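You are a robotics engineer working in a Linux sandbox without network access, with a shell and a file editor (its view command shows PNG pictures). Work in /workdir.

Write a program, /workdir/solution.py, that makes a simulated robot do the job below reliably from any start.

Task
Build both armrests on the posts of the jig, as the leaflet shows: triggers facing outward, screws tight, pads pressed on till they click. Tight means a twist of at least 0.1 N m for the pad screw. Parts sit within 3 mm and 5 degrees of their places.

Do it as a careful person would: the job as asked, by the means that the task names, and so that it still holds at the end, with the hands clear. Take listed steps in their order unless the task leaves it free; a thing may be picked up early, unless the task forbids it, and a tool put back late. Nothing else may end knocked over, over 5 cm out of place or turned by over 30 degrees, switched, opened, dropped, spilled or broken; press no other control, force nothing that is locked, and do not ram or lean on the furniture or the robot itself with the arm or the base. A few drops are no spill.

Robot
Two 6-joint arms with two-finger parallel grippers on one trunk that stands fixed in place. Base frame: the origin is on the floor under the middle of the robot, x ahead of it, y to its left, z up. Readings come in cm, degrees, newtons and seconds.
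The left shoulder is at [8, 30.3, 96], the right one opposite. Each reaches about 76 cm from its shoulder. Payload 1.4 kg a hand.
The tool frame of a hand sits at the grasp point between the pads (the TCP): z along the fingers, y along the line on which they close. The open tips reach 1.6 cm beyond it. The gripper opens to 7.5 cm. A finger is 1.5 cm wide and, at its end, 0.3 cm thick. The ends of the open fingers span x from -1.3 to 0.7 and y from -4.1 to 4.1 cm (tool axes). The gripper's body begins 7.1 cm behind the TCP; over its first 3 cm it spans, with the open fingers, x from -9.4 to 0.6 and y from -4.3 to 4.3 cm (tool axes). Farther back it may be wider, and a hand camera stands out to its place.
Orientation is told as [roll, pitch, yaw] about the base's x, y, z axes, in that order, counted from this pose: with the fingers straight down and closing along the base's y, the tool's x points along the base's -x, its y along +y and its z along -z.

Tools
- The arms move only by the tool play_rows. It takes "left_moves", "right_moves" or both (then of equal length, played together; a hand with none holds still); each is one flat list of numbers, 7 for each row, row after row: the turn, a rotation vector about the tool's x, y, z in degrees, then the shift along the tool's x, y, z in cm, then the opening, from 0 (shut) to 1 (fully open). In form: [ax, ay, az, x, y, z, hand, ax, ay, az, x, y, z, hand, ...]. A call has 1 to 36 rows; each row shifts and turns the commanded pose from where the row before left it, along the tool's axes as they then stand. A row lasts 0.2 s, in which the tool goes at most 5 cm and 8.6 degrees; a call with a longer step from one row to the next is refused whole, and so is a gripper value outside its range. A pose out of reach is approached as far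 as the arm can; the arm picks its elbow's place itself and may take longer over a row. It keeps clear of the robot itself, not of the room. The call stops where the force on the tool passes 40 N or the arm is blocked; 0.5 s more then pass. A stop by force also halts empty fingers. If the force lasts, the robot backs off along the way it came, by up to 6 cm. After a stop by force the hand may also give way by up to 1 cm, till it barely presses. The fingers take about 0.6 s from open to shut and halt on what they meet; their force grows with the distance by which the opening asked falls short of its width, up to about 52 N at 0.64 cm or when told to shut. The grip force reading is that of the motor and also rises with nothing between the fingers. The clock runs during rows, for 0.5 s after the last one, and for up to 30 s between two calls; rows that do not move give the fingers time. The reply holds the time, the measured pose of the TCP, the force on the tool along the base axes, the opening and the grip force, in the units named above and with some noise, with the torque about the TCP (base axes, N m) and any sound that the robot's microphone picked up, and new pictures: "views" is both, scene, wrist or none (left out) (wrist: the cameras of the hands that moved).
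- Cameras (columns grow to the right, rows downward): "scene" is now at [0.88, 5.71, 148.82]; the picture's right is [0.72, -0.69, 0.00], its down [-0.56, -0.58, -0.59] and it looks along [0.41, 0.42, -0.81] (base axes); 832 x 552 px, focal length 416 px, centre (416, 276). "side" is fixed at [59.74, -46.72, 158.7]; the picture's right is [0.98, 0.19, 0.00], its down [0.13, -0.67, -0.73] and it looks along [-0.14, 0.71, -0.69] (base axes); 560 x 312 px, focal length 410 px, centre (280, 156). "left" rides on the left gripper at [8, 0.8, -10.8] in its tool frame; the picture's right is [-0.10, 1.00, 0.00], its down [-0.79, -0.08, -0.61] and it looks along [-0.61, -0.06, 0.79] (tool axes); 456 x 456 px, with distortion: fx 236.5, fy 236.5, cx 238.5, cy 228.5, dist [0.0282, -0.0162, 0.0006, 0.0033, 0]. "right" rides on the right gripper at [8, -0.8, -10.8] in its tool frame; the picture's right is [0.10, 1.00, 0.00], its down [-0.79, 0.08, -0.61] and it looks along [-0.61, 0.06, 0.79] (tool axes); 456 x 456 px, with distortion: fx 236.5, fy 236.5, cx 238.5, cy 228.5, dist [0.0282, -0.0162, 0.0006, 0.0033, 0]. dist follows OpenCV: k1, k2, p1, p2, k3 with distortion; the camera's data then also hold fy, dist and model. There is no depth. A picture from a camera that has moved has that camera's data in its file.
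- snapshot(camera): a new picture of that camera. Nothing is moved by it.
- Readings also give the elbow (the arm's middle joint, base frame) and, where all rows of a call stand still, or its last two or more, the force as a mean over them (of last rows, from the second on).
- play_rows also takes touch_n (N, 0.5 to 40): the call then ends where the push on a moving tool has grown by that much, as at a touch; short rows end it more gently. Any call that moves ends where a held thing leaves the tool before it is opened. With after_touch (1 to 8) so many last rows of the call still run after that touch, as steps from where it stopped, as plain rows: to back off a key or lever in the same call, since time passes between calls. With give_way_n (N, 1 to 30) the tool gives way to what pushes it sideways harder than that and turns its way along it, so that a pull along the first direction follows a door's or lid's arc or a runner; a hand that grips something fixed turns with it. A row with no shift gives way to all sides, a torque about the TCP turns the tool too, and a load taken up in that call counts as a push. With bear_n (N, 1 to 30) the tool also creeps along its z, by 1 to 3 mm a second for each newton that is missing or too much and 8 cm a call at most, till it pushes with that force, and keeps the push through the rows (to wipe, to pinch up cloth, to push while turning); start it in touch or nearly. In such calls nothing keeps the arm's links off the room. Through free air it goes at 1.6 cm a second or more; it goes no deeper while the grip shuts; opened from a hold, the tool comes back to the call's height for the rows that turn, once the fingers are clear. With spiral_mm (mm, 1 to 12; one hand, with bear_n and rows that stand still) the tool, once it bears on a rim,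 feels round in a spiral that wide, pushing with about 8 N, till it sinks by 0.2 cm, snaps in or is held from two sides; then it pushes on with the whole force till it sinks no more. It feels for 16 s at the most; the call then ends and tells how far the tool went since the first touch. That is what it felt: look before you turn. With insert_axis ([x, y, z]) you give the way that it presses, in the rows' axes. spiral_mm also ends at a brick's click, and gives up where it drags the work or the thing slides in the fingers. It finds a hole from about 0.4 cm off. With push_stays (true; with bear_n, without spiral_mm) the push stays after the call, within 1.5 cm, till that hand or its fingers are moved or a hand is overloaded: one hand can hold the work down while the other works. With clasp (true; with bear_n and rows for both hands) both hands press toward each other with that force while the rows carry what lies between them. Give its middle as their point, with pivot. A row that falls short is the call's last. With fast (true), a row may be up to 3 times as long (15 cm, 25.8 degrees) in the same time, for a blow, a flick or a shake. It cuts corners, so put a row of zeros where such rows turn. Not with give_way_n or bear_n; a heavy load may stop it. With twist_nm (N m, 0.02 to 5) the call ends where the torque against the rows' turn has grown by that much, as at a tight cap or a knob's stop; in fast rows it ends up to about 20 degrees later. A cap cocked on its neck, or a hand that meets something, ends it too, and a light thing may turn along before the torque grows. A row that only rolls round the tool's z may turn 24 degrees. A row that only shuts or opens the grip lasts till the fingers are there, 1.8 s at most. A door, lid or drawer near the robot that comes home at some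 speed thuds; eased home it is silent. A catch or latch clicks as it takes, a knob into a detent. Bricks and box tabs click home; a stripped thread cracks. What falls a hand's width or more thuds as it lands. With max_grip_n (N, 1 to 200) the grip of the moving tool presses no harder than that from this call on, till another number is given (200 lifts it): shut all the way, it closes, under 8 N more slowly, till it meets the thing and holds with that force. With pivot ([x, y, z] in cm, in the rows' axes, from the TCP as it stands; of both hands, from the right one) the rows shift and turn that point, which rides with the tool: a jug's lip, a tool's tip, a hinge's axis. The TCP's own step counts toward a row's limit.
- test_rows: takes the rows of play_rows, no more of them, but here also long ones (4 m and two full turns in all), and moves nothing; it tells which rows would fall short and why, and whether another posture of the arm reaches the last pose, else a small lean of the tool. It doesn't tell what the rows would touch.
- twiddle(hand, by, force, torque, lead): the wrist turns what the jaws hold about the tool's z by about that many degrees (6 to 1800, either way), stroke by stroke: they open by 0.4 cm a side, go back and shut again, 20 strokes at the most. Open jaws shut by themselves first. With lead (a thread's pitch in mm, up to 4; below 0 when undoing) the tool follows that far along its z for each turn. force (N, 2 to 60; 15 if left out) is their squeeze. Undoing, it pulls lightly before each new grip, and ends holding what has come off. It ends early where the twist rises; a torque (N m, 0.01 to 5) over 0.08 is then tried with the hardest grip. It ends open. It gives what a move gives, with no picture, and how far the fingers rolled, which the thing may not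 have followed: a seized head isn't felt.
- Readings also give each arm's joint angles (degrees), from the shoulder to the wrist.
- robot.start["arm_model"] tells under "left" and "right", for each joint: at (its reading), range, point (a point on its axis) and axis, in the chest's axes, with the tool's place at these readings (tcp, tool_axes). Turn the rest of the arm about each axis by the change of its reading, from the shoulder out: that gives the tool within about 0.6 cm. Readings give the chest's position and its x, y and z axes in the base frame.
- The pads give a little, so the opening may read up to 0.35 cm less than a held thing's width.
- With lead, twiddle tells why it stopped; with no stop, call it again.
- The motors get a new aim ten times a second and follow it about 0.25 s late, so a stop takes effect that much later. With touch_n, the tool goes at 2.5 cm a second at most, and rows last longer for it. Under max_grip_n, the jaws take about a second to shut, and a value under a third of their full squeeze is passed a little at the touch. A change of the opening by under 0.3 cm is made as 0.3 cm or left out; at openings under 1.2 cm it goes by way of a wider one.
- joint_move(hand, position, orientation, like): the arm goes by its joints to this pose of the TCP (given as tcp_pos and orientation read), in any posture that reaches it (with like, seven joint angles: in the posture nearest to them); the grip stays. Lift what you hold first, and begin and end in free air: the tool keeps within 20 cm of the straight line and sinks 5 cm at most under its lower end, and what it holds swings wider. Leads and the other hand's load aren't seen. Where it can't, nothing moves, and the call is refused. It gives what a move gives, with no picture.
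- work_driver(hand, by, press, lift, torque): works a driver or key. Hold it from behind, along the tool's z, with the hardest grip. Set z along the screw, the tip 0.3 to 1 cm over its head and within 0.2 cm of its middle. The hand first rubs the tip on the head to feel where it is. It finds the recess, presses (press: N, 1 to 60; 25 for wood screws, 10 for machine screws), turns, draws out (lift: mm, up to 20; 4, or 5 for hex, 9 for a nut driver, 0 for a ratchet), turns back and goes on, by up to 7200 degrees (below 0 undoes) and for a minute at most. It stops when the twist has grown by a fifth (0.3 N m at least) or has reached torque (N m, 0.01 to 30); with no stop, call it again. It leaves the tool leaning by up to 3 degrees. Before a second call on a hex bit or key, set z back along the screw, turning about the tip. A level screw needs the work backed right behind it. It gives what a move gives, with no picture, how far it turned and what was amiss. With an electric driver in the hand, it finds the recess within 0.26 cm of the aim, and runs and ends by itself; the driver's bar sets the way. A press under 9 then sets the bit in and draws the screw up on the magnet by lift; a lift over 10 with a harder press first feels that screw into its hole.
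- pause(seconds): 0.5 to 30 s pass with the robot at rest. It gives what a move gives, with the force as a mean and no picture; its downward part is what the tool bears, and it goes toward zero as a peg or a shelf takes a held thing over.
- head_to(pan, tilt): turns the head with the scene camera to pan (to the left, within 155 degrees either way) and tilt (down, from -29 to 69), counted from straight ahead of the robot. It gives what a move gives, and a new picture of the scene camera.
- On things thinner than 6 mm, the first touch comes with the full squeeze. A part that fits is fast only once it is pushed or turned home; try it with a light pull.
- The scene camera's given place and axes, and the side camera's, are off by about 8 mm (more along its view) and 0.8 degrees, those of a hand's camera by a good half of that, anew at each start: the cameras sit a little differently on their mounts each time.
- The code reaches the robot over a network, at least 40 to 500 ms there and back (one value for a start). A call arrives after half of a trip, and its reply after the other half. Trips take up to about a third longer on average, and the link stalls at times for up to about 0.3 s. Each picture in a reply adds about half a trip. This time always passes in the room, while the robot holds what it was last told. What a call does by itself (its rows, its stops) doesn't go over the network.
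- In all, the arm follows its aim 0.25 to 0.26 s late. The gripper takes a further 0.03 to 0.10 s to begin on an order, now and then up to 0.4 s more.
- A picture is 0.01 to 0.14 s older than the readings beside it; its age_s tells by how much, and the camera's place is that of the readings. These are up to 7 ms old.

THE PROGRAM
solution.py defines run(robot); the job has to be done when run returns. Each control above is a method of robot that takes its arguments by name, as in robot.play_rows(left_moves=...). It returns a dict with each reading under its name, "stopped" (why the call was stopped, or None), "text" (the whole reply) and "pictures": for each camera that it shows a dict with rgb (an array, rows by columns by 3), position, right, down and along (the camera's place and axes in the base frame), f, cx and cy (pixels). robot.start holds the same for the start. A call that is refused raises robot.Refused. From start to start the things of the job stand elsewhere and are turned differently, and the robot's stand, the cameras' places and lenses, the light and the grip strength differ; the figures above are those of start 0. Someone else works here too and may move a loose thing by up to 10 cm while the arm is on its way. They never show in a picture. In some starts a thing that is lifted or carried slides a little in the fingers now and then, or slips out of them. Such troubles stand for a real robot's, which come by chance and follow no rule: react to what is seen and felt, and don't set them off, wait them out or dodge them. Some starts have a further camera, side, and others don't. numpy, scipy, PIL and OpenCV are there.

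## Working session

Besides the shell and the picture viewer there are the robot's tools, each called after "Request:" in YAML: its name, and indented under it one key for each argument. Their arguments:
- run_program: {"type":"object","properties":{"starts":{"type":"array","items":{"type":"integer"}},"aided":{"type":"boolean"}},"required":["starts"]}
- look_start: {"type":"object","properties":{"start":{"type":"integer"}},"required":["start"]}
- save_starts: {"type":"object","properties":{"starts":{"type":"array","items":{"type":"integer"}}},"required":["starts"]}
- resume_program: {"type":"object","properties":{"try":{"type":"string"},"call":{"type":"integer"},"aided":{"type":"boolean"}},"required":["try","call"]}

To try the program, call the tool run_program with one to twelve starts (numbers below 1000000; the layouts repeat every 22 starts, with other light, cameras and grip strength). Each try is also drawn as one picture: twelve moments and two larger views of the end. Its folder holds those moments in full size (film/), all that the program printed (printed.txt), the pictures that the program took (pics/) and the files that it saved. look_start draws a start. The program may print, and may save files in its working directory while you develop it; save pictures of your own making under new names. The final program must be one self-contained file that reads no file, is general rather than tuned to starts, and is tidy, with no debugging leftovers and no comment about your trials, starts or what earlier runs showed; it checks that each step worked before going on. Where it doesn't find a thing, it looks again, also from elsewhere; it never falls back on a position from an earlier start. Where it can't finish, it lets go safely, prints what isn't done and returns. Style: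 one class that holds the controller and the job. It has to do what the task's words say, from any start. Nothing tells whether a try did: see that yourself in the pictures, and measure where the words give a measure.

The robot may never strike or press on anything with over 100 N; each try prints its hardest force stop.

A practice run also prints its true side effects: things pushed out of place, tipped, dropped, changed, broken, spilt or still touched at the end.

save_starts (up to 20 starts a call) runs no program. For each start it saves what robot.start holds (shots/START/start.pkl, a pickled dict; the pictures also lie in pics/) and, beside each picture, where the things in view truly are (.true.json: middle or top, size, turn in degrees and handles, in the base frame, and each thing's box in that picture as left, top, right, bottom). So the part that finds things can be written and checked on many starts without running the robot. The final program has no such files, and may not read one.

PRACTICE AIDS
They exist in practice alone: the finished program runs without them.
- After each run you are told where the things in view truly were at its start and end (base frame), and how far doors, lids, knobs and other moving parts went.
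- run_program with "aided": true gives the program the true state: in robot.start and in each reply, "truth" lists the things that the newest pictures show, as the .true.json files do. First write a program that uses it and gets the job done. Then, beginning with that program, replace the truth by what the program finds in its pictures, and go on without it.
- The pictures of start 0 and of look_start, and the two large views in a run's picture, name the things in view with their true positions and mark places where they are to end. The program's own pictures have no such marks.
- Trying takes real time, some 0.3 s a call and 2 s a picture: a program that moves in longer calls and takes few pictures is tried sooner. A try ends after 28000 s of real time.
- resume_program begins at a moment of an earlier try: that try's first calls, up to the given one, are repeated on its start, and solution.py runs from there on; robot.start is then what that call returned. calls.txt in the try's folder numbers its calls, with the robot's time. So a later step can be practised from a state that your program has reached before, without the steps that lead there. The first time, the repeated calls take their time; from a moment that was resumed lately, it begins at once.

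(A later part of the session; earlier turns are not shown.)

```bash
cd /workdir && sed -n 243,270p src/f_job.py && cat src/g_main.py && cat src/e_plan.py
```

```text
        self.approach(arm, seat)
        for aside in self.feel_about(arm, seat):
            # As the wrist yields, a screw's tip skids the way that the fingers point.
            aim = aside + 0.6 * self.upper_hole(seat) - 0.11 * (inv(seat.host.pose) @ self.tool(arm))[:2, 2] if screw else aside
            self.hover(arm, seat, part.mouth, aim, 0.7 + part.entry - part.mouth, 0.12 + part.entry - part.mouth)
            height = self.miss(arm, seat)[2]
            self.probe(arm, self.tip(arm), height - part.mouth + 0.33, height - part.entry - 0.1)
            self.note('probed', self.miss(arm, seat), np.array(aim, float))
            if self.sink(arm, seat, release):
                return
            for radius in part.rubs:
                self.measure(arm)
                centre = aside + self.upper_hole(seat) if screw and self.miss(arm, seat)[2] > part.entry - 0.12 else aside
                before = self.miss(arm, seat)
                self.scrub(arm, self.tip(arm), apply(self.over(arm, seat, 0, centre), self.tip(arm)), radius)
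                self.note('rubbed', before, np.array(centre, float), self.miss(arm, seat))
                if self.sink(arm, seat, release):
                    return
            self.hoist(arm, self.tip(arm), part.entry + 0.45 - self.miss(arm, seat)[2])
        raise Trouble('the %s does not go in' % arm.held.kind)

    def sink(self, arm, seat, release):
        """Whether the held part is in the mouth of its seat and goes on to the height of its release."""
        height = self.miss(arm, seat)[2]
        if height > seat.part.mouth - 0.16:
            return False
        if release and height > release + 0.1:
            self.probe(arm, self.tip(arm), height - release, 0)

    # ------------------------------------------------------------ the job

    def lacking(self, kind):
        """How many parts of a kind are still to be mounted."""
        return PARTS[kind].count - sum(part.kind == kind for post in self.posts for part in post.parts.values())

    def take_inventory(self):
        """Find all loose parts; a screw may also lie in a plate."""
        self.survey()
        for kind in ('column', 'pad', 'plate', 'trigger', 'spring'):
            self.locate(kind, self.lacking(kind))
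        if not self.locate('screw', self.lacking('screw'), sweep=False):
            riders = 0
            for plate in self.loose('plate'):
                view, plate = self.look_at(plate)
                riders += bool(plate and self.rider(view, plate))
            if not self.locate('screw', self.lacking('screw') - riders):
                self.survey()
                if not self.locate('screw', self.lacking('screw') - riders, sweep=False):
                    self.doubtful = self.loose('plate')
        self.things = [thing for thing in self.things if thing.sure or not thing.loose]
        self.counted = True

    def rider(self, view, plate):
        """The end of a plate near which a screw lies in it, or 0."""
        short = sum(thing.sure for thing in self.loose('screw')) < self.lacking('screw')
        strength, place = clutter(view, plate, [thing for thing in self.things if thing is not plate])
        self.note('clutter', strength, place, short, pictures=[(view, [plate])])
        likely = strength > 0.14 or plate in self.doubtful if short else strength > 0.22 and plate.tries < 3
        return np.copysign(1, place) if likely and plate.tries < 5 else 0

    def gather(self, step):
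        """Bring one of those parts of later steps into the open that the growing armrests would put out of reach; returns whether there was one."""
        for thing in [thing for thing in self.things if thing.loose and thing.sure and thing.tries < 5]:
            before = STEPS[:STEPS.index(thing.kind)]
            if step in before and norm(thing.pose[:2, 3] - self.jig.pose[:2, 3]) < 28:
                present = self.things
                self.things = [other for other in present if not (other.loose and other.kind in before)] + [
                    part for post in self.posts for kind, part in post.plan.items() if kind in before]
                later = self.ease_of_pick(thing)
                self.things = present
                if later > 1.3 and later >= self.ease_of_pick(thing) + 0.3:
                    self.note('GATHER', thing.kind, thing.pose[:2, 3], later)
                    self.carry(*self.look_at(thing), False)
                    return True
        return False

    def carry(self, view, thing, direct=True):
        """Take a part that a view has just shown one move nearer to its seat."""
        if thing is None:
            raise Trouble('a part is no longer where it was')
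        thing.tries += 1
        end = self.rider(view, thing) if thing.kind == 'plate' and direct else 0
        move = self.choose_move(thing, self.open_seats(thing.kind), direct and not end)
        if move is None:
            self.rake(thing)
            return
        self.note('MOVE', thing.kind, thing.pose[:2, 3], move.arm.name, move.cost, move.seat and (move.seat.post.side, move.seat.name), bool(move.grasp.twists), inverse(move.arm, thing.pose @ move.grasp.approach), inverse(move.arm, move.target @ move.grasp.pose))
        self.pick(move.arm, thing, move.grasp)
        if move.seat:
            self.insert(move.arm, move.seat, move.grasp)
            return
        if end:
            self.doubtful = [plate for plate in self.doubtful if plate is not thing]
            self.tip_out(move.arm, end, move.target[:3, 3])
        self.put_down(move.arm, move.target)
        if end:
            self.survey()
            self.locate('screw', self.lacking('screw'), sweep=False)

    def free_hands(self):
        """Draw the hands back from whatever they are near, and put away what they hold."""
        for arm in self.arms.values():
            for _ in range(5):
                if self.clearance(arm, self.joints(arm), partner=False) < 1:
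                    higher = inverse(arm, shift(z=2) @ self.tool(arm))
                    self.drive(arm, [higher if joint_room(higher) > 0 else self.joints(arm) - [0, 2, 0, 0, 0, 0]], learn=0)
        for arm in self.arms.values():
            if arm.held and arm.width < 0.25:
                self.lose(arm)
            elif arm.held is self.driver is not None:
                self.stow_driver(arm)
            elif arm.held:
                self.park(self.other(arm))
                self.set_aside(arm)

    def mount(self, kind):
        for post in self.posts:
            for part in post.parts.values():
                part.pose = part.usual
        if not self.gather(kind):
            self.carry(*self.find(kind))

    def press_pad(self, post):
        self.press_home(post.parts['pad'])
        post.tight.add('pad')

    def tighten(self):
        """Drive home all screws that are not yet tight."""
        screws = [(post, hole) for post in self.posts for hole in holes(post) if hole not in post.tight]
        arm = self.draw_driver([self.seats('bit', *screw) for screw in screws])
        for post, hole in screws:
            for _ in range(3):
                seats = self.seats('bit', post, hole)
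                seat = seats[self.best_pose(arm, [seat.host.pose @ seat.offset for seat in seats], seats[0].part.entry + 1.5)]
                self.set_bit(arm, seat)
                if self.run_screw(arm, seat):
                    post.tight.add(hole)
                    self.note('TIGHT', post.side, hole)
                    break
            else:
                raise Trouble('a screw does not come tight')
        self.stow_driver(arm)

    def to_do(self):
        """What is left of the job, in the leaflet's order: for each step its name and the action that takes it further."""
        if not self.posts:
            return [('find the jig and build the armrests', self.set_up)]
        steps = [('find the parts', self.take_inventory)] * (not self.counted)
        for kind in STEPS:
            if kind == 'pad':
                steps += [('tighten the screws', self.tighten)] * any(set(holes(post)) - post.tight for post in self.posts)
                steps += [('press a pad home', partial(self.press_pad, post)) for post in self.posts if 'pad' in set(post.parts) - post.tight]
            if self.open_seats(kind):
                steps.append(('mount a %s' % kind, partial(self.mount, kind)))
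        return steps + [('take the hands clear', partial(self.park, *self.arms.values()))] * any(map(self.astir, self.arms.values()))

    def progress(self):
        return sum(len(post.parts) + len(post.tight) for post in self.posts)

    def build(self):
        """Work through the steps; after a setback, tidy up, look at the bench anew and go on."""
        best, idle, upset = 0, 0, False
        while self.to_do() and idle < 24 and self.setbacks < 9:
            name, action = self.to_do()[0]
            try:
                if upset and self.posts:
                    self.free_hands()
                upset = False
                action()
            except (Trouble, self.robot.Refused) as trouble:
                print('Setback while trying to %s: %s' % (name, trouble))
                self.note('TROUBLE', trouble)
                self.setbacks, self.counted, upset = self.setbacks + 1, False, True
            self.checkpoint('%04d' % self.n)
            idle += 1
            if self.progress() > best:
                best, idle, self.setbacks = self.progress(), 0, 0

    def run(self):
        try:
            self.build()
        finally:
            left = [name for name, _ in self.to_do()]
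            if left:
                self.let_go()
            print('Not done: %s.' % '; '.join(left) if left else 'Both armrests are built.')

    def let_go(self):
        """Put away what the hands hold and take them clear; failing that, open them where they are."""
        for _ in range(2):
            try:
                self.free_hands()
                self.park(*self.arms.values())
                return
            except (Trouble, self.robot.Refused) as trouble:
                print('Setback while letting go: %s' % trouble)

    # ------------------------------------------------------------ choosing grasps

    def grasp_costs(self, arm, thing, tools, openings, rise):
        """The cost of each tool pose at a thing, to be reached from rise above; infinite where it is impossible."""
        low, high = inverse(arm, tools), inverse(arm, shift(z=rise) @ tools)
        room = np.minimum(joint_room(low), joint_room(high))
        costs = np.full(room.shape, np.inf)
        gaps = partial(self.clearance, arm, ignore=[thing], table=False, load=False, partner=False, sweep=rise)
        for opening in np.unique(openings):
            chosen = np.argwhere((room > 0) & (np.asarray(openings) == opening))
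            for k in range(0, len(chosen), 150):
                at = tuple(chosen[k:k + 150].T)
                gap = gaps(low[at], opening)
                bare, tight = gap.copy(), abs(gap + 0.18) <= 0.3
                if tight.any():
                    bare[tight] = gaps(low[at][tight], opening, spare=0.6)
                tips = apply(tools[at], FINGER[:, :3])[..., 2].min(-1) - TABLE
                tilt = np.degrees(np.arccos(-tools[at][:, 2, 2]))
                cost = (0.08 * np.maximum(12 - room[at], 0) + 1.5 * np.maximum(0.9 - gap, 0) + 8 * np.maximum(0.12 - gap, 0)
                        + 0.04 * np.maximum(62 - high[at][:, 2], 0) + 0.02 * np.maximum(tilt - 25, 0) + 0.003 * abs(low[at][:, 5]))
                costs[at] = np.where((bare > 0.12) & (tips > 0.03), cost, np.inf)
        return costs

    def pick_costs(self, thing, grasps):
        """The cost of taking a thing from where it lies, for each arm (rows) and grasp (columns)."""
        tools = thing.pose @ np.array([grasp.approach for grasp in grasps])
        level = np.where(abs(tools[:, 2, 1]) < 0.2, [grasp.cost for grasp in grasps], np.inf)
        return np.array([level + self.grasp_costs(arm, thing, tools, [grasp.opening for grasp in grasps], 3.5) for arm in self.arms.values()])

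    def put_costs(self, arm, thing, poses, grasps, rise, release=False):
        """The cost of holding a thing at each pose (rows) with each grasp (columns)."""
        tools = shift(z=[release * grasp.release for grasp in grasps]) @ (np.array(poses)[:, None] @ [grasp.pose for grasp in grasps])
        return self.grasp_costs(arm, thing, tools, [grasp.width + 0.9 for grasp in grasps], rise)

    def best_pose(self, arm, poses, rise):
        """The index of the pose to which the arm best brings what it holds."""
        costs = self.put_costs(arm, arm.held, poses, [grasp(inv(arm.grip), arm.width)], rise)[:, 0]
        if not np.isfinite(costs.min()):
            raise Trouble('the %s cannot be brought to a place' % arm.held.kind)
        return costs.argmin()

    def staging_poses(self, thing, rest=None):
        """Poses on free parts of the table where a thing can be put down to be gripped anew."""
        rest = RESTS[thing.kind][0][0] if rest is None else rest
        yaws = np.arange(0, 360, 15 if thing.kind == 'screw' else 30)
        spheres, boxes = box_beads(BOXES[thing.kind]), self.obstacles([thing])
        spots = []
        for x, y in itertools.product(np.arange(-32, -4, 4), np.arange(-28, 29, 4)):
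            spot = apply(self.jig.pose, [x, y, 0])
            poses = flat(spot[0], spot[1], yaws) @ rest
            gaps = box_gap(place_beads(poses, spheres), *boxes)
            if spot[0] > 26 and (x < -16 or abs(y) > 20) and gaps.max() > 2.5:
                spots.append((min(gaps.mean(), 6), spot, poses[gaps > 2.5]))
        chosen = []
        for _, spot, poses in sorted(spots, key=first, reverse=True):
            if all(norm(spot - taken) > 7 for taken, _ in chosen):
                chosen.append((spot, poses))
        if not chosen:
            raise Trouble('there is no room to put a %s down' % thing.kind)
        return np.concatenate([poses for _, poses in chosen])

    def choose_move(self, thing, seats, direct=True):
        """The first carry of the cheapest way to one of the seats, or for a fallen part onto its feet.

        Returns the arm, the grasp, and the seat or a pose on the table; None if no grasp serves."""
        grasps, arms, rest = GRASPS[thing.kind], list(self.arms.values()), None
        targets, rise = [seat.host.pose @ seat.offset for seat in seats], PARTS[thing.kind].entry + 1.5
        if has_fallen(thing):
            grasps = [grasp for grasp in TURNING_GRASPS[thing.kind] if abs(thing.pose[2] @ grasp.pose[:, 1]) < 0.2]
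            targets, rise = [pose for rest in righted(thing) for pose in self.staging_poses(thing, rest)], 3.5
            rest, seats, direct = shift(*-top_of(thing)[:2], -TABLE) @ thing.pose, [], True
        pairs = list(itertools.product(arms, grasps))

        def table(poses, *rise):
            return np.hstack([self.put_costs(arm, thing, poses, grasps, *rise) for arm in arms])

        picks, puts = self.pick_costs(thing, grasps).ravel(), 2 * table(targets, rise, True)
        picks += self.random.uniform(0, min(0.6 * self.setbacks, 2), len(picks))
        options = picks + puts + (0 if direct else np.inf)
        if not options.min() < puts.min() + 3:
            stages = self.staging_poses(thing, rest)
            staged = table(stages, 3.5)
            again = staged + [grasp.cost for _, grasp in pairs]
            onward = (again + puts.min(0)).min(1)
            onward = np.minimum(onward, 3 + (again + (staged + onward[:, None]).min(0)).min(1))
            if picks.min() > 1.2 and not has_fallen(thing):
                rough = list(twisted_grasps(thing))
                costs = self.pick_costs(thing, rough)
                best = [np.unravel_index(k, costs.shape) for k in np.argsort(costs.ravel())[:12]]
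                pairs += [(arms[a], rough[g]) for a, g in best]
                picks = np.r_[picks, [costs[at] + 0.5 for at in best]]
                staged = np.hstack([staged] + [self.put_costs(arms[a], thing, stages, [rough[g]], 3.5) for a, g in best])
                options = np.pad(options, ((0, 0), (0, len(best))), constant_values=np.inf)
            options = np.vstack([options, picks + staged + onward[:, None] + 3])
            targets += list(stages)
        if not np.isfinite(options.min()):
            return None
        row, column = np.unravel_index(options.argmin(), options.shape)
        return Record(arm=pairs[column][0], grasp=pairs[column][1], target=targets[row],
                      seat=seats[row] if row < len(seats) else None, cost=options.min())

    def ease_of_pick(self, thing):
        """The cost of the best grasp that gets a part off the table."""
        return self.pick_costs(thing, TURNING_GRASPS[thing.kind] if has_fallen(thing) else list(twisted_grasps(thing))).min()

    def choose_stroke(self, thing):
        """How to rake a part that no grasp gets at into the open: the arm, the first tool pose, the way, and where the part should end."""
        pose, boxes, spheres, options = thing.pose, self.obstacles([thing]), box_beads(BOXES[thing.kind]), []
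        for spot, way, poses in strokes(thing):
            if from_shoulder(np.array([spot, spot + way])).max() < 75 and box_gap(np.r_[spot, 0][None], *boxes) > 0.3:
                gaps = box_gap(place_beads(poses, spheres), *boxes)
                if gaps.min() > min(gaps[0], 0.5) - 0.1:
                    remote = from_shoulder(apply(poses[-1], spheres[:, :3])).min()
                    options.append((self.random.uniform(0, 8) + max(remote, 58), remote, spot, way, poses[-1]))
        ranked, found = [], []
        for _, remote, spot, way, thing.pose in sorted(options, key=first)[:150]:
            cost = min(self.ease_of_pick(thing), 7 + 0.5 * max(remote - 60, 0))
            ranked.append((cost + 0.15 * norm(way) + self.random.uniform(0, 0.3 * thing.tries), spot, way, thing.pose))
        thing.pose = pose
        for cost, spot, way, outcome in sorted(ranked, key=first):
            if len(found) < 12:
                for arm in self.arms.values():
                    gap, tool = self.poke(arm, thing, spot, way)
                    if gap > 0.03:
                        found.append((cost - 5 * gap, arm, tool, way, outcome))
        if not found:
            raise Trouble('no hand gets at the %s' % thing.kind)
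        return min(found, key=first)[1:]

    def poke(self, arm, thing, spot, way):
        """The pose in which the shut fingertips come down on a spot and go along a way with the most room; returns the room too."""
        outward = np.degrees(np.arctan2(spot[1] - 30 * arm.side, spot[0] - 6))
        lowest, highest = np.array([[outward - 70, 0, -130, -0.35], [outward + 70, 80, 130, 0.35]])
        guesses = self.random.uniform(lowest, highest, (6000, 4))
        for spread in (0.06, 0.04, 0.03, 0.02, 0.01, 0.01):
            heading, tilt, roll, aside = guesses.T
            tools = rot(Z, heading) @ rot(Y, -tilt) @ FINGERS_DOWN @ rot(Z, roll) @ shift(*np.negative(FINGER_ENDS))
            spots = spot + np.outer(aside, np.cross(unit(way), [0, 0, 1]))
            spots[:, 2] -= apply(tools, list(itertools.product((0.65, -0.45), (0.3, -0.3), [1.55])))[..., 2].min(-1)
            tools = shift(*spots.T) @ tools
            q = inverse(arm, shift(*np.array([[0, 0, 3], [0, 0, 0], way / 2, way, way + [0, 0, 3]]).T) @ tools[:, None])
            room = joint_room(q).min(1)
            chosen = np.nonzero(room > 0)[0][:300]
            if not len(chosen):
                return 0, None
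            gaps = partial(self.clearance, arm, opening=0, partner=False, spare=0.4)
            gap = np.min([gaps(q[chosen, k], ignore=[thing] * (k > 1)) for k in range(5)], 0)
            merits = np.minimum(gap, 0.4) + 0.01 * np.minimum(room[chosen], 10) - 0.002 * tilt[chosen] - 0.1 * abs(aside[chosen])
            best = guesses[chosen[np.argsort(-merits)[:10]]]
            guesses = np.vstack([best, *self.random.normal(best, spread * (highest - lowest), (15, *best.shape))]).clip(lowest, highest)
        return min(gap[merits.argmax()], 0.4), tools[chosen[merits.argmax()]]
```

```bash
cd /workdir && cat src/b1_shapes.py && cat devb.py
```

```text
# ---------------------------------------------------------------- what the arms must keep clear of

# Boxes (x0, x1, y0, y1, z0, z1) in the frame of each kind of thing.
BOXES = {
    'jig': [(-6, 6, -12.5, 12.5, 0, 1.5), (-4, 4, -1.2, 1.2, 0, 2.7), (-2.2, 2.2, -7.9, 7.9, 0, 2),
            (-1.8, 1.8, 6.1, 7.9, 0, 9.5), (-1.8, 1.8, -7.9, -6.1, 0, 9.5), (-14, -11, -8, 8, 0, 1.55)],
    'column': [(-1.6, 1.6, -2.5, 2.5, 0, 6), (-1.9, 1.9, -4.8, 4.8, 6, 8.4)],
    'trigger': [(-2.45, 2.45, -1.2, 1.2, 0, 1.55)],
    'spring': [(-0.55, 0.55, -0.55, 0.55, 0, 1.9)],
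    'plate': [(-2, 2, -7, 7, 0, 0.2), (-2, -1.75, -7, 7, 0, 1.1), (1.75, 2, -7, 7, 0, 1.1)],
    'screw': [(-0.5, 0.5, -0.5, 0.5, 0, 0.4), (-0.27, 0.27, -0.27, 0.27, -1.4, 0)],
    'pad': [(-2.8, 2.8, -10, 10, 0, 2.8)],
    'driver': [(-2.1, 2.1, -2.1, 2.1, 11.4, 22), (-3, 1.4, -1.4, 1.4, 8.6, 11.4), (-0.3, 0.3, -0.3, 0.3, 0, 8.6)],
    'holder': [(-3.3, 3.7, -13.7, 5.2, 0, 7.1), (-1.7, 1.7, -10.2, -6.8, 7.1, 19.8)],
    'block': [(-1, 1, -1, 1, -1, 1)],
}


# In the frame of the jig: where parts may lie; the wall, the next bench, and the strip and the slats of the next job.
WORKING_AREA = np.array([[-48, -50], [22, 56]])
SURROUNDINGS = [(27, 40, -100, 100, 0, 60), (-60, 40, 58, 100, 0, 24), (-14, 11, -47.4, -44.6, 0, 0.9), (-14.5, 14.5, -100, -49, 0, 2.9)]
STEPS = ['column', 'trigger', 'spring', 'plate', 'screw', 'pad']
FINGERTIPS, FINGER_ENDS = [0.1, 0, 1.1], [0.1, 0, 1.5]
PAD_HEIGHT, LEAFLET_WIDTH = 2.72, 42
SEARCH = [(0, 0)] * 4 + [(r * np.cos(a), r * np.sin(a)) for r, a in zip(0.04 * np.sqrt(np.arange(3, 13)), 2.4 * np.arange(10))]
# Long parts turn when they are pushed: half their width and length, the radius of their corners, and heights at which to push.
FOOTPRINTS = {'pad': (2.8, 10, 2.2, (1.0, 2.0)), 'plate': (2, 7, 0.3, (0.4,))}
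STROKE_LENGTHS = (4, 7, 10, 13)
DRIVER_STOWED = shift(z=0.6)


def box_beads(boxes, spacing=1.2):
    points = []
    for box in np.reshape(boxes, (-1, 3, 2)):
        axes = [np.linspace(a, b, int(2 + (b - a) / spacing)) for a, b in box]
        grid = np.array(list(itertools.product(*axes)))
        points.append(grid[((grid == box[:, 0]) | (grid == box[:, 1])).sum(1) >= 2])
    points = np.vstack(points)
    return np.c_[points, np.zeros(len(points))]


def top_of(thing):
    """A point just over the middle of a part."""
    return np.r_[apply(thing.pose, PARTS[thing.kind].middle)[:2], place_beads(thing.pose, box_beads(BOXES[thing.kind]))[:, 2].max() + 0.1]


class Trouble(Exception):
    """A step did not work."""


SCREW_LYING = shift(z=0.48) @ rot(Y, 78)

# The ways in which a part can lie on the table, the usual one first, and the turn after which it looks the same.
RESTS = {
    'column': [(np.eye(4), 180)],
    'trigger': [(np.eye(4), 180)],
    'spring': [(np.eye(4), 1)],
    'plate': [(np.eye(4), 180)],
    'screw': [(shift(x=0.4) @ SCREW_LYING, 360), (shift(z=0.44) @ rot(Y, 180), 1)],
    'pad': [(np.eye(4), 180)],
}

# The ways in which a part can lie once it has fallen over.
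FALLEN = {
    'column': [(shift(-4.5, 0, 1.5) @ rot(Y, 86.3), 360), (shift(0, 4.6, 2.22) @ rot(X, 68.2), 360), (shift(z=8.4) @ rot(Y, 180), 180)],
    'spring': [(shift(-0.9, 0, 0.59) @ rot(Y, 90), 180)],
}


def has_fallen(thing):
    return thing.kind in FALLEN and thing.pose[2, 2] < 0.7


def righted(thing):
    """The poses over a spot in which to let go of a fallen part, so that it is a step nearer to standing."""
    if thing.kind == 'spring':
        return [shift(z=0.15) @ rot(Y, lean) for lean in (-14, 14)]
    return [FALLEN['column'][0][0] if thing.pose[2, 2] < -0.5 else np.eye(4)]


def facts(count, middle, marks, entry, mouth=None, stand=0, aim=0.05, turn=1.2, rubs=(), play=0.3,
          weight=0, squeeze=30, distance=19, steep=0.3):
    """What is known of a kind of part.

    marks: the points that must come to their places, the leading one first
    entry, mouth, stand: heights over its seat at which it can first touch, meets its hole, and comes to rest
    aim, turn: how truly it has to be held there (cm, degrees)
    rubs: the radii within which it is rubbed about if it misses its hole
    play: how far beside its place it may be seen once it is let go
    weight, squeeze: in newtons
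    distance: from how far a hand's camera sees it best
    steep: the sine of the angle from above at which its seat should be watched"""
    mouth = mouth or entry
    return Record(**locals())


PARTS = {
    'column': facts(2, [0, 0, 5], [[0, 0, 0], [0, 0, 3]], 6.0, aim=0.07, weight=0.8, squeeze=200, distance=25),
    'trigger': facts(2, [0, 0, 0.7], [[-1.35, 0, 0], [-2.4, 0, 0], [0.5, 0, 0]], 1.62, aim=0.045, turn=0.8),
    'spring': facts(2, [0, 0, 0.9], [[0, 0, 0], [0, 0, 0.5]], 1.03, turn=5, rubs=(0.25, 0.35), squeeze=20),
    'plate': facts(2, [0, 0, 0.3], [[0, 0, 0.2], [0, 3.6, 0.2], [0, -3.6, 0.2]], 0.77, turn=0.5, weight=0.6, squeeze=40, distance=22),
    'screw': facts(4, [0, 0, -0.4], [[0, 0, -1.4], [0, 0, -0.8]], 1.4, 1.17, 0.68, turn=5, rubs=(0.33, 0.4, 0.5), play=0.5, distance=18, steep=0.65),
    'pad': facts(2, [0, 0, 1.3], [[0, 0, 0], [0, 7, 0], [0, -7, 0]], 1.1, aim=0.04, turn=0.3, play=0.55, weight=1.0, squeeze=40, distance=28),
    'driver': facts(1, [0, 0, 15], [[0, 0, 0], [0, 0, 4]], 6.5, 6.1, aim=0.1, turn=3, weight=4.0, squeeze=200, distance=26),
    'bit': facts(0, [0, 0, 15], [[0, 0, 0], [0, 0, 4]], 0.93, stand=0.62, aim=0.06, turn=5, steep=0.5),
    'holder': facts(0, [0, 0, 7], [[0, 0, 7]], 0),
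}

# Height of each part's seat over the foot of the column (of a column: over the table), and the turns in which it fits there.
SEATS = {'column': (3.5, [0]), 'trigger': (6.85, [0]), 'spring': (7.35, range(0, 360, 30)), 'plate': (8.4, [0, 180]),
         'screw': (8.6, range(0, 360, 10)), 'bit': (8.79, range(0, 360, 10)), 'pad': (0, [0, 180])}


def holes(post):
    """The places of the far and the near screw along the top of a post's column."""
    return -3.6 * post.side, 3.6 * post.side


def grasp(pose, width, cost=0.0, release=0.0, twists=(), approach=None):
    """A tool pose in the frame of a part.

    width: what the fingers meet
    release: how far over its seat they let go of the part
    twists: turns about the upright, in degrees, with which the fingers may also close; the part then turns into line
    approach: the tool's pose at the pick, if the part is to be let go in another"""
    approach, opening, squeeze = pose if approach is None else approach, width + 0.9, None
    return Record(**locals())


def screw_grasp(heading, tilt):
    head = apply(SCREW_LYING, [0, 0, 0.16])[0]
    return inv(SCREW_LYING) @ pinch(head + 0.1 * np.cos(np.radians(heading)) * np.sin(np.radians(tilt)), 0, 0.06, heading, tilt)


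TILTS, STEEP_TILTS, ACROSS, ALL_ROUND = np.arange(-32, 51, 4.0), np.arange(-30, 66, 5.0), (90, -90), range(-180, 180, 15)

# Grasps with which a part can be put into its seat.
GRASPS = {
    'column': [grasp(pinch(0, y, 6.3, h, t), 3.8, 0.2 * (y * h > 0)) for y in (-2, 2) for h in ACROSS for t in TILTS],
    'trigger': [grasp(pinch(0, 0, 0.6, h, t), 4.9, release=1.15) for h in ACROSS for t in TILTS],
    'spring': [grasp(pinch(0, 0, 1.1, h, t), 1.2, release=0.4) for h in ALL_ROUND[::2] for t in TILTS[::2]],
    'plate': [grasp(pinch(0, y, 0.2, h, t), 4.0, 0.3 * abs(y)) for y in (-2, 0, 2) for h in ACROSS for t in TILTS],
    'screw': [grasp(screw_grasp(h, t), 0.95, release=0.78) for h in (0, 180) for t in np.arange(-48, 43, 3.0)],
    'pad': [grasp(pinch(0, y, 0.8, h, t), 5.4, 0.3 * abs(y)) for y in (-3, 0, 3) for h in ACROSS for t in TILTS],
    'driver': [grasp(pinch(0, 0, 11.7, 0, t), 4.2) for t in np.arange(56, 89, 2.0)],
}

# Grasps that only bring a part from an awkward place or pose to a better one on the table.
ROUGH_GRASPS = {
    'column': [grasp(pinch(0, y, 6.3, h, t), 3.8, 0.1 * abs(y), twists=(0, -15, 15, -30, 30, -40, 40))
               for y in (-3.3, -2, 2, 3.3) for h in ACROSS for t in STEEP_TILTS],
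    'trigger': [grasp(pinch(x, 0, 0.3, h, t), width, twists=(0, -15, 15, -30, 30))
                for x, h, width in ((-1.35, 0, 2.4), (-1.35, 180, 2.4), (0, 90, 4.9), (0, -90, 4.9)) for t in STEEP_TILTS],
    'spring': [grasp(pinch(0, 0, 0.7, 0, t), 1.2, twists=ALL_ROUND) for t in STEEP_TILTS],
    'plate': [grasp(pinch(0, y, 0.15, h, t), 4.0, 0.08 * abs(y), twists=(0, -15, 15, -25, 25, -35, 35))
              for y in (-6, -3, 0, 3, 6) for h in ACROSS for t in STEEP_TILTS],
    'screw': [grasp(inv(RESTS['screw'][0][0]) @ pinch(0.25, 0, 0.06, 0, t), 0.95, twists=ALL_ROUND) for t in STEEP_TILTS]
             + [grasp(inv(RESTS['screw'][0][0]) @ pinch(0, 0, 0.6, 0, t - 62), 0.5, twists=ALL_ROUND,
                      approach=inv(RESTS['screw'][1][0]) @ pinch(0, 0, 0.95, 0, t)) for t in (38, 46, 54)],
    'pad': [grasp(pinch(0, y, 0.5, h, t), 5.4, 0.08 * abs(y), twists=(0, -12, 12, -22, 22))
            for y in (-7, -5, -2.5, 0, 2.5, 5, 7) for h in ACROSS for t in STEEP_TILTS],
}


def side_grasps(heights, depth, width, tilts):
    """Grasps that reach so deep beyond a part's upright axis."""
    return [grasp(shift(z=z) @ rot(Z, h) @ rot(Y, -t) @ FINGERS_DOWN @ shift(-0.1, 0, depth - 1.5), width)
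            for z in heights for h in (0, 180) for t in tilts]


# Grasps for turning a fallen part back onto its feet.
TURNING_GRASPS = {
    'column': side_grasps([2], 0.4, 4.78, range(-260, -39, 5)) + side_grasps([3], 0.4, 4.78, range(-56, -43, 3)) + ROUGH_GRASPS['column'],
    'spring': side_grasps([0.9, 1.2], 0.05, 1.2, range(-180, 180, 4)),
}


def twisted_grasps(thing):
    """The rough grasps of a thing as it lies, each with all its twists."""
    for rough in ROUGH_GRASPS[thing.kind]:
        tool = thing.pose @ rough.approach
        tips = apply(tool, FINGERTIPS)
        if abs(tool[2, 1]) < 0.1 and tool[2, 2] < -0.3:
            for twist in rough.twists:
                angle, option = np.radians(abs(twist)), Record(**vars(rough))
                option.approach = inv(thing.pose) @ shift(*tips) @ rot(Z, twist) @ shift(*-tips) @ tool
                if thing.kind in SHINY:
                    span, cost = rough.width + 0.9 * (thing.kind == 'screw') * np.sin(angle), 0.3 * np.sin(angle)
                else:
                    span, cost = min(rough.width / np.cos(angle) + 1.6 * np.tan(angle), FULL_OPENING - 0.9), 1.4 * angle
                if thing.kind == 'screw' and thing.pose[2, 2] > 0 and np.sin(angle) > 0.75:
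                    # Pinched from end to end, a screw would shoot away: the fingers take the rim of its head.
                    option.pose = option.approach = inv(thing.pose) @ shift(z=0.44) @ thing.pose @ option.approach
                    option.squeeze, cost = 10, 0.7
                option.opening, option.cost = round(span + 0.9, 1), rough.cost + cost
                yield option


def shoved(kind, starts, ways):
    """The poses, counted from where it lies, that a long part goes through as a fingertip slides from each start along its way (x + iy)."""
    width, length, radius, _ = FOOTPRINTS[kind]
    spread = (width ** 2 + length ** 2) / 3.8
    place, turn, poses = np.zeros(len(starts), complex), np.zeros(len(starts)), []
    for share in np.linspace(0, 1, 40):
        tip, way = (starts + share * ways - place) * np.exp(-1j * turn), ways * np.exp(-1j * turn)
        inward = tip.real.clip(radius - width, width - radius) + 1j * tip.imag.clip(radius - length, length - radius) - tip
        normal = np.exp(1j * np.angle(inward))
        sticking = way - 1j * tip * (tip.conj() * way).imag / (spread + abs(tip) ** 2)
        force = normal * np.exp(1j * np.angle(sticking / normal).clip(-0.38, 0.38))
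        spin = (tip.conj() * force).imag / spread
        rate = np.maximum(radius + 0.4 - abs(inward), 0) / ((force + 1j * spin * tip) / normal).real
        place, turn = place + rate * force * np.exp(1j * turn), turn + rate * spin
        poses.append(flat(place.real, place.imag, np.degrees(turn), 0))
    return np.swapaxes(poses[::3], 0, 1)


def strokes(thing):
    """Strokes of a fingertip over the table that move a part: for each its first spot, its way, and the poses that the part goes through."""
    if thing.kind in FOOTPRINTS:
        width, length, _, heights = FOOTPRINTS[thing.kind]
        rim = [(side * (width + 1) + 1j * y, -side) for side in (1, -1) for y in np.linspace(1.5 - length, length - 1.5, 7)]
        rim += [(x + 1j * end * (length + 1), -1j * end) for end in (1, -1) for x in (1.2 - width, 0, width - 1.2)]
        starts, ways = np.transpose([(start, inward * np.exp(1j * angle) * span)
                                     for (start, inward), angle, span in itertools.product(rim, np.linspace(-1, 1, 7), STROKE_LENGTHS)])
        for (start, way, poses), height in itertools.product(zip(starts, ways, shoved(thing.kind, starts, ways)), heights):
            yield apply(thing.pose, [start.real, start.imag, height]), thing.pose[:3, :2] @ [way.real, way.imag], thing.pose @ poses
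    else:
        middle, points = top_of(thing), apply(thing.pose, box_beads(BOXES[thing.kind])[:, :3])
        for heading, span in itertools.product(ALL_ROUND, STROKE_LENGTHS):
            along = rot(Z, heading)[:3, 0]
            back = ((middle - points[points[:, 2] < TABLE + 1.5]) @ along).max() + 0.9
            poses = shift(*np.outer(along, np.linspace(0, span, 14))) @ thing.pose
            yield np.r_[(middle - back * along)[:2], TABLE + 0.4], (span + 0.5) * along, poses


def from_shoulder(points):
    """How far points lie from the nearer shoulder, seen from above."""
    return np.hypot(points[..., 0] - 6, abs(points[..., 1]) - 30)
import pickle,sys,glob,os,traceback,time
SRC=''.join(open(f).read() for f in sorted(glob.glob('/workdir/src/*.py')))
open('/tmp/SRC.py','w').write(SRC)
exec(compile(SRC,'/tmp/SRC.py','exec'))
np.set_printoptions(precision=2,suppress=True,linewidth=220)
KIND={'arm column':'column','height trigger':'trigger','trigger spring':'spring','pad plate':'plate','pad screw':'screw','arm pad':'pad','electric cross screwdriver':'driver'}
def overlay(view,items,others=None,box=None,sc=2,gam=.75):
    rgb=np.clip(view.rgb,0,255)
    if box is None: box=(0,0,rgb.shape[1],rgb.shape[0])
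    x0,y0,x1,y1=box
    im=cv2.warpAffine(rgb,np.array([[sc,0,-x0*sc],[0,sc,-y0*sc]],float),(int((x1-x0)*sc),int((y1-y0)*sc)),flags=cv2.INTER_CUBIC)
    im=(255*(np.clip(im[...,::-1],0,255)/255.)**gam).astype(np.uint8).copy()
    for it in items:
        p,n,uv,_=outline_points(view,it,items if others is None else others)
        for u,nn in zip((uv-[x0,y0])*sc,n): cv2.circle(im,tuple(int(x) for x in np.round(u*16)),10,(255,255,0),-1,cv2.LINE_AA,4)
    return im
def around(view,p,half): 
    u=project(view,np.array(p,float));return (u[0]-half,u[1]-half,u[0]+half,u[1]+half)
def fmt(a):
    if isinstance(a,np.ndarray): return '['+' '.join('%.2f'%x if abs(x)<10 else '%.0f'%x for x in a.ravel())+']'
    return '%.2f'%a if isinstance(a,(float,np.floating)) else str(a)
def readlog(run,only=None):
    L=[]
    with open('runs/%s/log.pkl'%run,'rb') as f:
        while f.peek(1):
            e=pickle.load(f);L+=e if isinstance(e,list) else [e]
    return L
import json
class Halt(Exception): pass
class R0: start={}
class Dev(ArmrestBuilder):
    troubles=0
    def __init__(s,robot,state=None):
        s.log=[('start',{},dict(robot.start),{})];s.marks=[];s.out=open('notes.txt','w',buffering=1);s.t0=time.time()
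        if state is None: s.n=0;super().__init__(robot)
        else: vars(s).update(pickle.load(open(state,'rb')));s.sounds=[];s.robot=robot;s.reply=robot.start;s.log*=s.n+1;[vars(a).setdefault('lens',make_view(pickle.load(open('/workdir/shots/14/start.pkl','rb'))['pictures'][a.name],None,[])) for a in s.arms.values()];[vars(a).setdefault('friction',np.ones(6)) for a in s.arms.values()];[vars(p).setdefault('driven',{}) for p in s.posts];vars(s).setdefault('last_seen',np.zeros(3));vars(s).setdefault('mislaid',set());vars(s).setdefault('vain_looks',[])
    def checkpoint(s,tag):
        if s.counted and not os.path.exists('state_inventory.pkl') and tag!='inventory': s.checkpoint('inventory')
        if not os.path.exists('state_setup.pkl') and tag!='setup': s.checkpoint('setup')
        s.when=s.reply['time_s'];s.truths(tag)
        pickle.dump({k:v for k,v in vars(s).items() if k not in('robot','log','marks','out','t0','reply','troubles')},open('state_%s.pkl'%tag,'wb'));s.note('CHECKPOINT',tag,'t=%.0f real=%.0f'%(s.reply['time_s'],time.time()-s.t0))
    def note(s,*a,pictures=()):
        print(s.n,*map(fmt,a),file=s.out);s.troubles+=a[0]=='TROUBLE'
        for k,(v,items) in enumerate(pictures):
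            it=[i for i in items if i.kind not in('jig','finger')][-1] if any(i.kind not in('jig','finger') for i in items) else items[0]
            c=apply(world(it),PARTS[it.kind].marks[0] if it.kind in PARTS else [0,0,0]);half=dict(pad=170,plate=130,column=130,driver=90,trigger=70).get(it.kind,48)
            cv2.imwrite('o%03d_%s_%d.jpg'%(s.n,a[0].split()[0],k),overlay(v,items,box=around(v,c,half),sc=230/half,gam=.7),[1,92])
    def call(s,control,**k):
        if s.robot is not R0:
            lim=json.load(open('/workdir/dev.json'))
            if time.time()-s.t0>lim['real'] or s.troubles>lim['troubles']: raise Halt('dev limit')
        d=super().call(control,**k);s.n+=1
        s.flush()
        s.log.append((control,k,dict(d),{h:dict(q=s.joints(a),aim=a.aim.copy(),read=a.read.copy(),slack=a.slack.copy(),width=a.width,mount=a.mount,held=a.held and a.held.kind,grip=a.grip,base=a.base,offset=a.offset) for h,a in s.arms.items()}))
        if d.get('truth') and d.get('pictures'): s.seen_truth={(t['name'],tuple(t['centre'])):t for t in d['truth'] if t['name'] in KIND}
        extra=[l for l in d['text'].split('\n') if 'sound' in l.lower() or 'click' in l.lower() or 'heard' in l.lower()]
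        if d.get('stopped') or extra: s.note('!! stopped',d.get('stopped'),extra)
        return d
    def play(s,arm,aims,**k):
        d=super().play(arm,aims,**k);s.log[-1][3][arm.name]['aim']=arm.aim.copy();return d
    def truths(s,tag):
        T=[t for t in getattr(s,'seen_truth',{}).values()]
        s.note('  truth',' '.join('%s(%.1f %.1f %.1f y%s t%s)'%(KIND[t['name']][:3],*t['centre'],t.get('yaw') and int(t['yaw']),t.get('tilt')) for t in T if t['centre'][2]>79.5 and KIND[t['name']]!='driver' or t.get('tilt',0)>4 and KIND[t['name']]!='screw'))
    def mark(s,*tag): s.marks.append((len(s.log)-1,*tag))
    def flush(s):
        if hasattr(s.robot,'play_rows'):
            with open('log.pkl','ab') as f:
                for e in s.log: pickle.dump(e,f)
            s.log=[]
    def save(s): s.flush();s.note('END t=%.0f real=%.0f cpu=%.0f'%(s.reply['time_s'],time.time()-s.t0,time.process_time()))
    def tell(s,kind,near,cam='scene'):
        d=s.call('snapshot',camera=cam)
        T=[t for t in d.get('truth',[]) if KIND.get(t['name'])==kind and norm(np.array(t['centre'][:2])-near[:2])<9]
        s.note('TRUTH',kind,[(t['centre'],t.get('yaw'),t.get('tilt'),{k:v for k,v in t.items() if k not in('name','centre','size','yaw','tilt','foot_top_z')}) for t in T]);return T
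```

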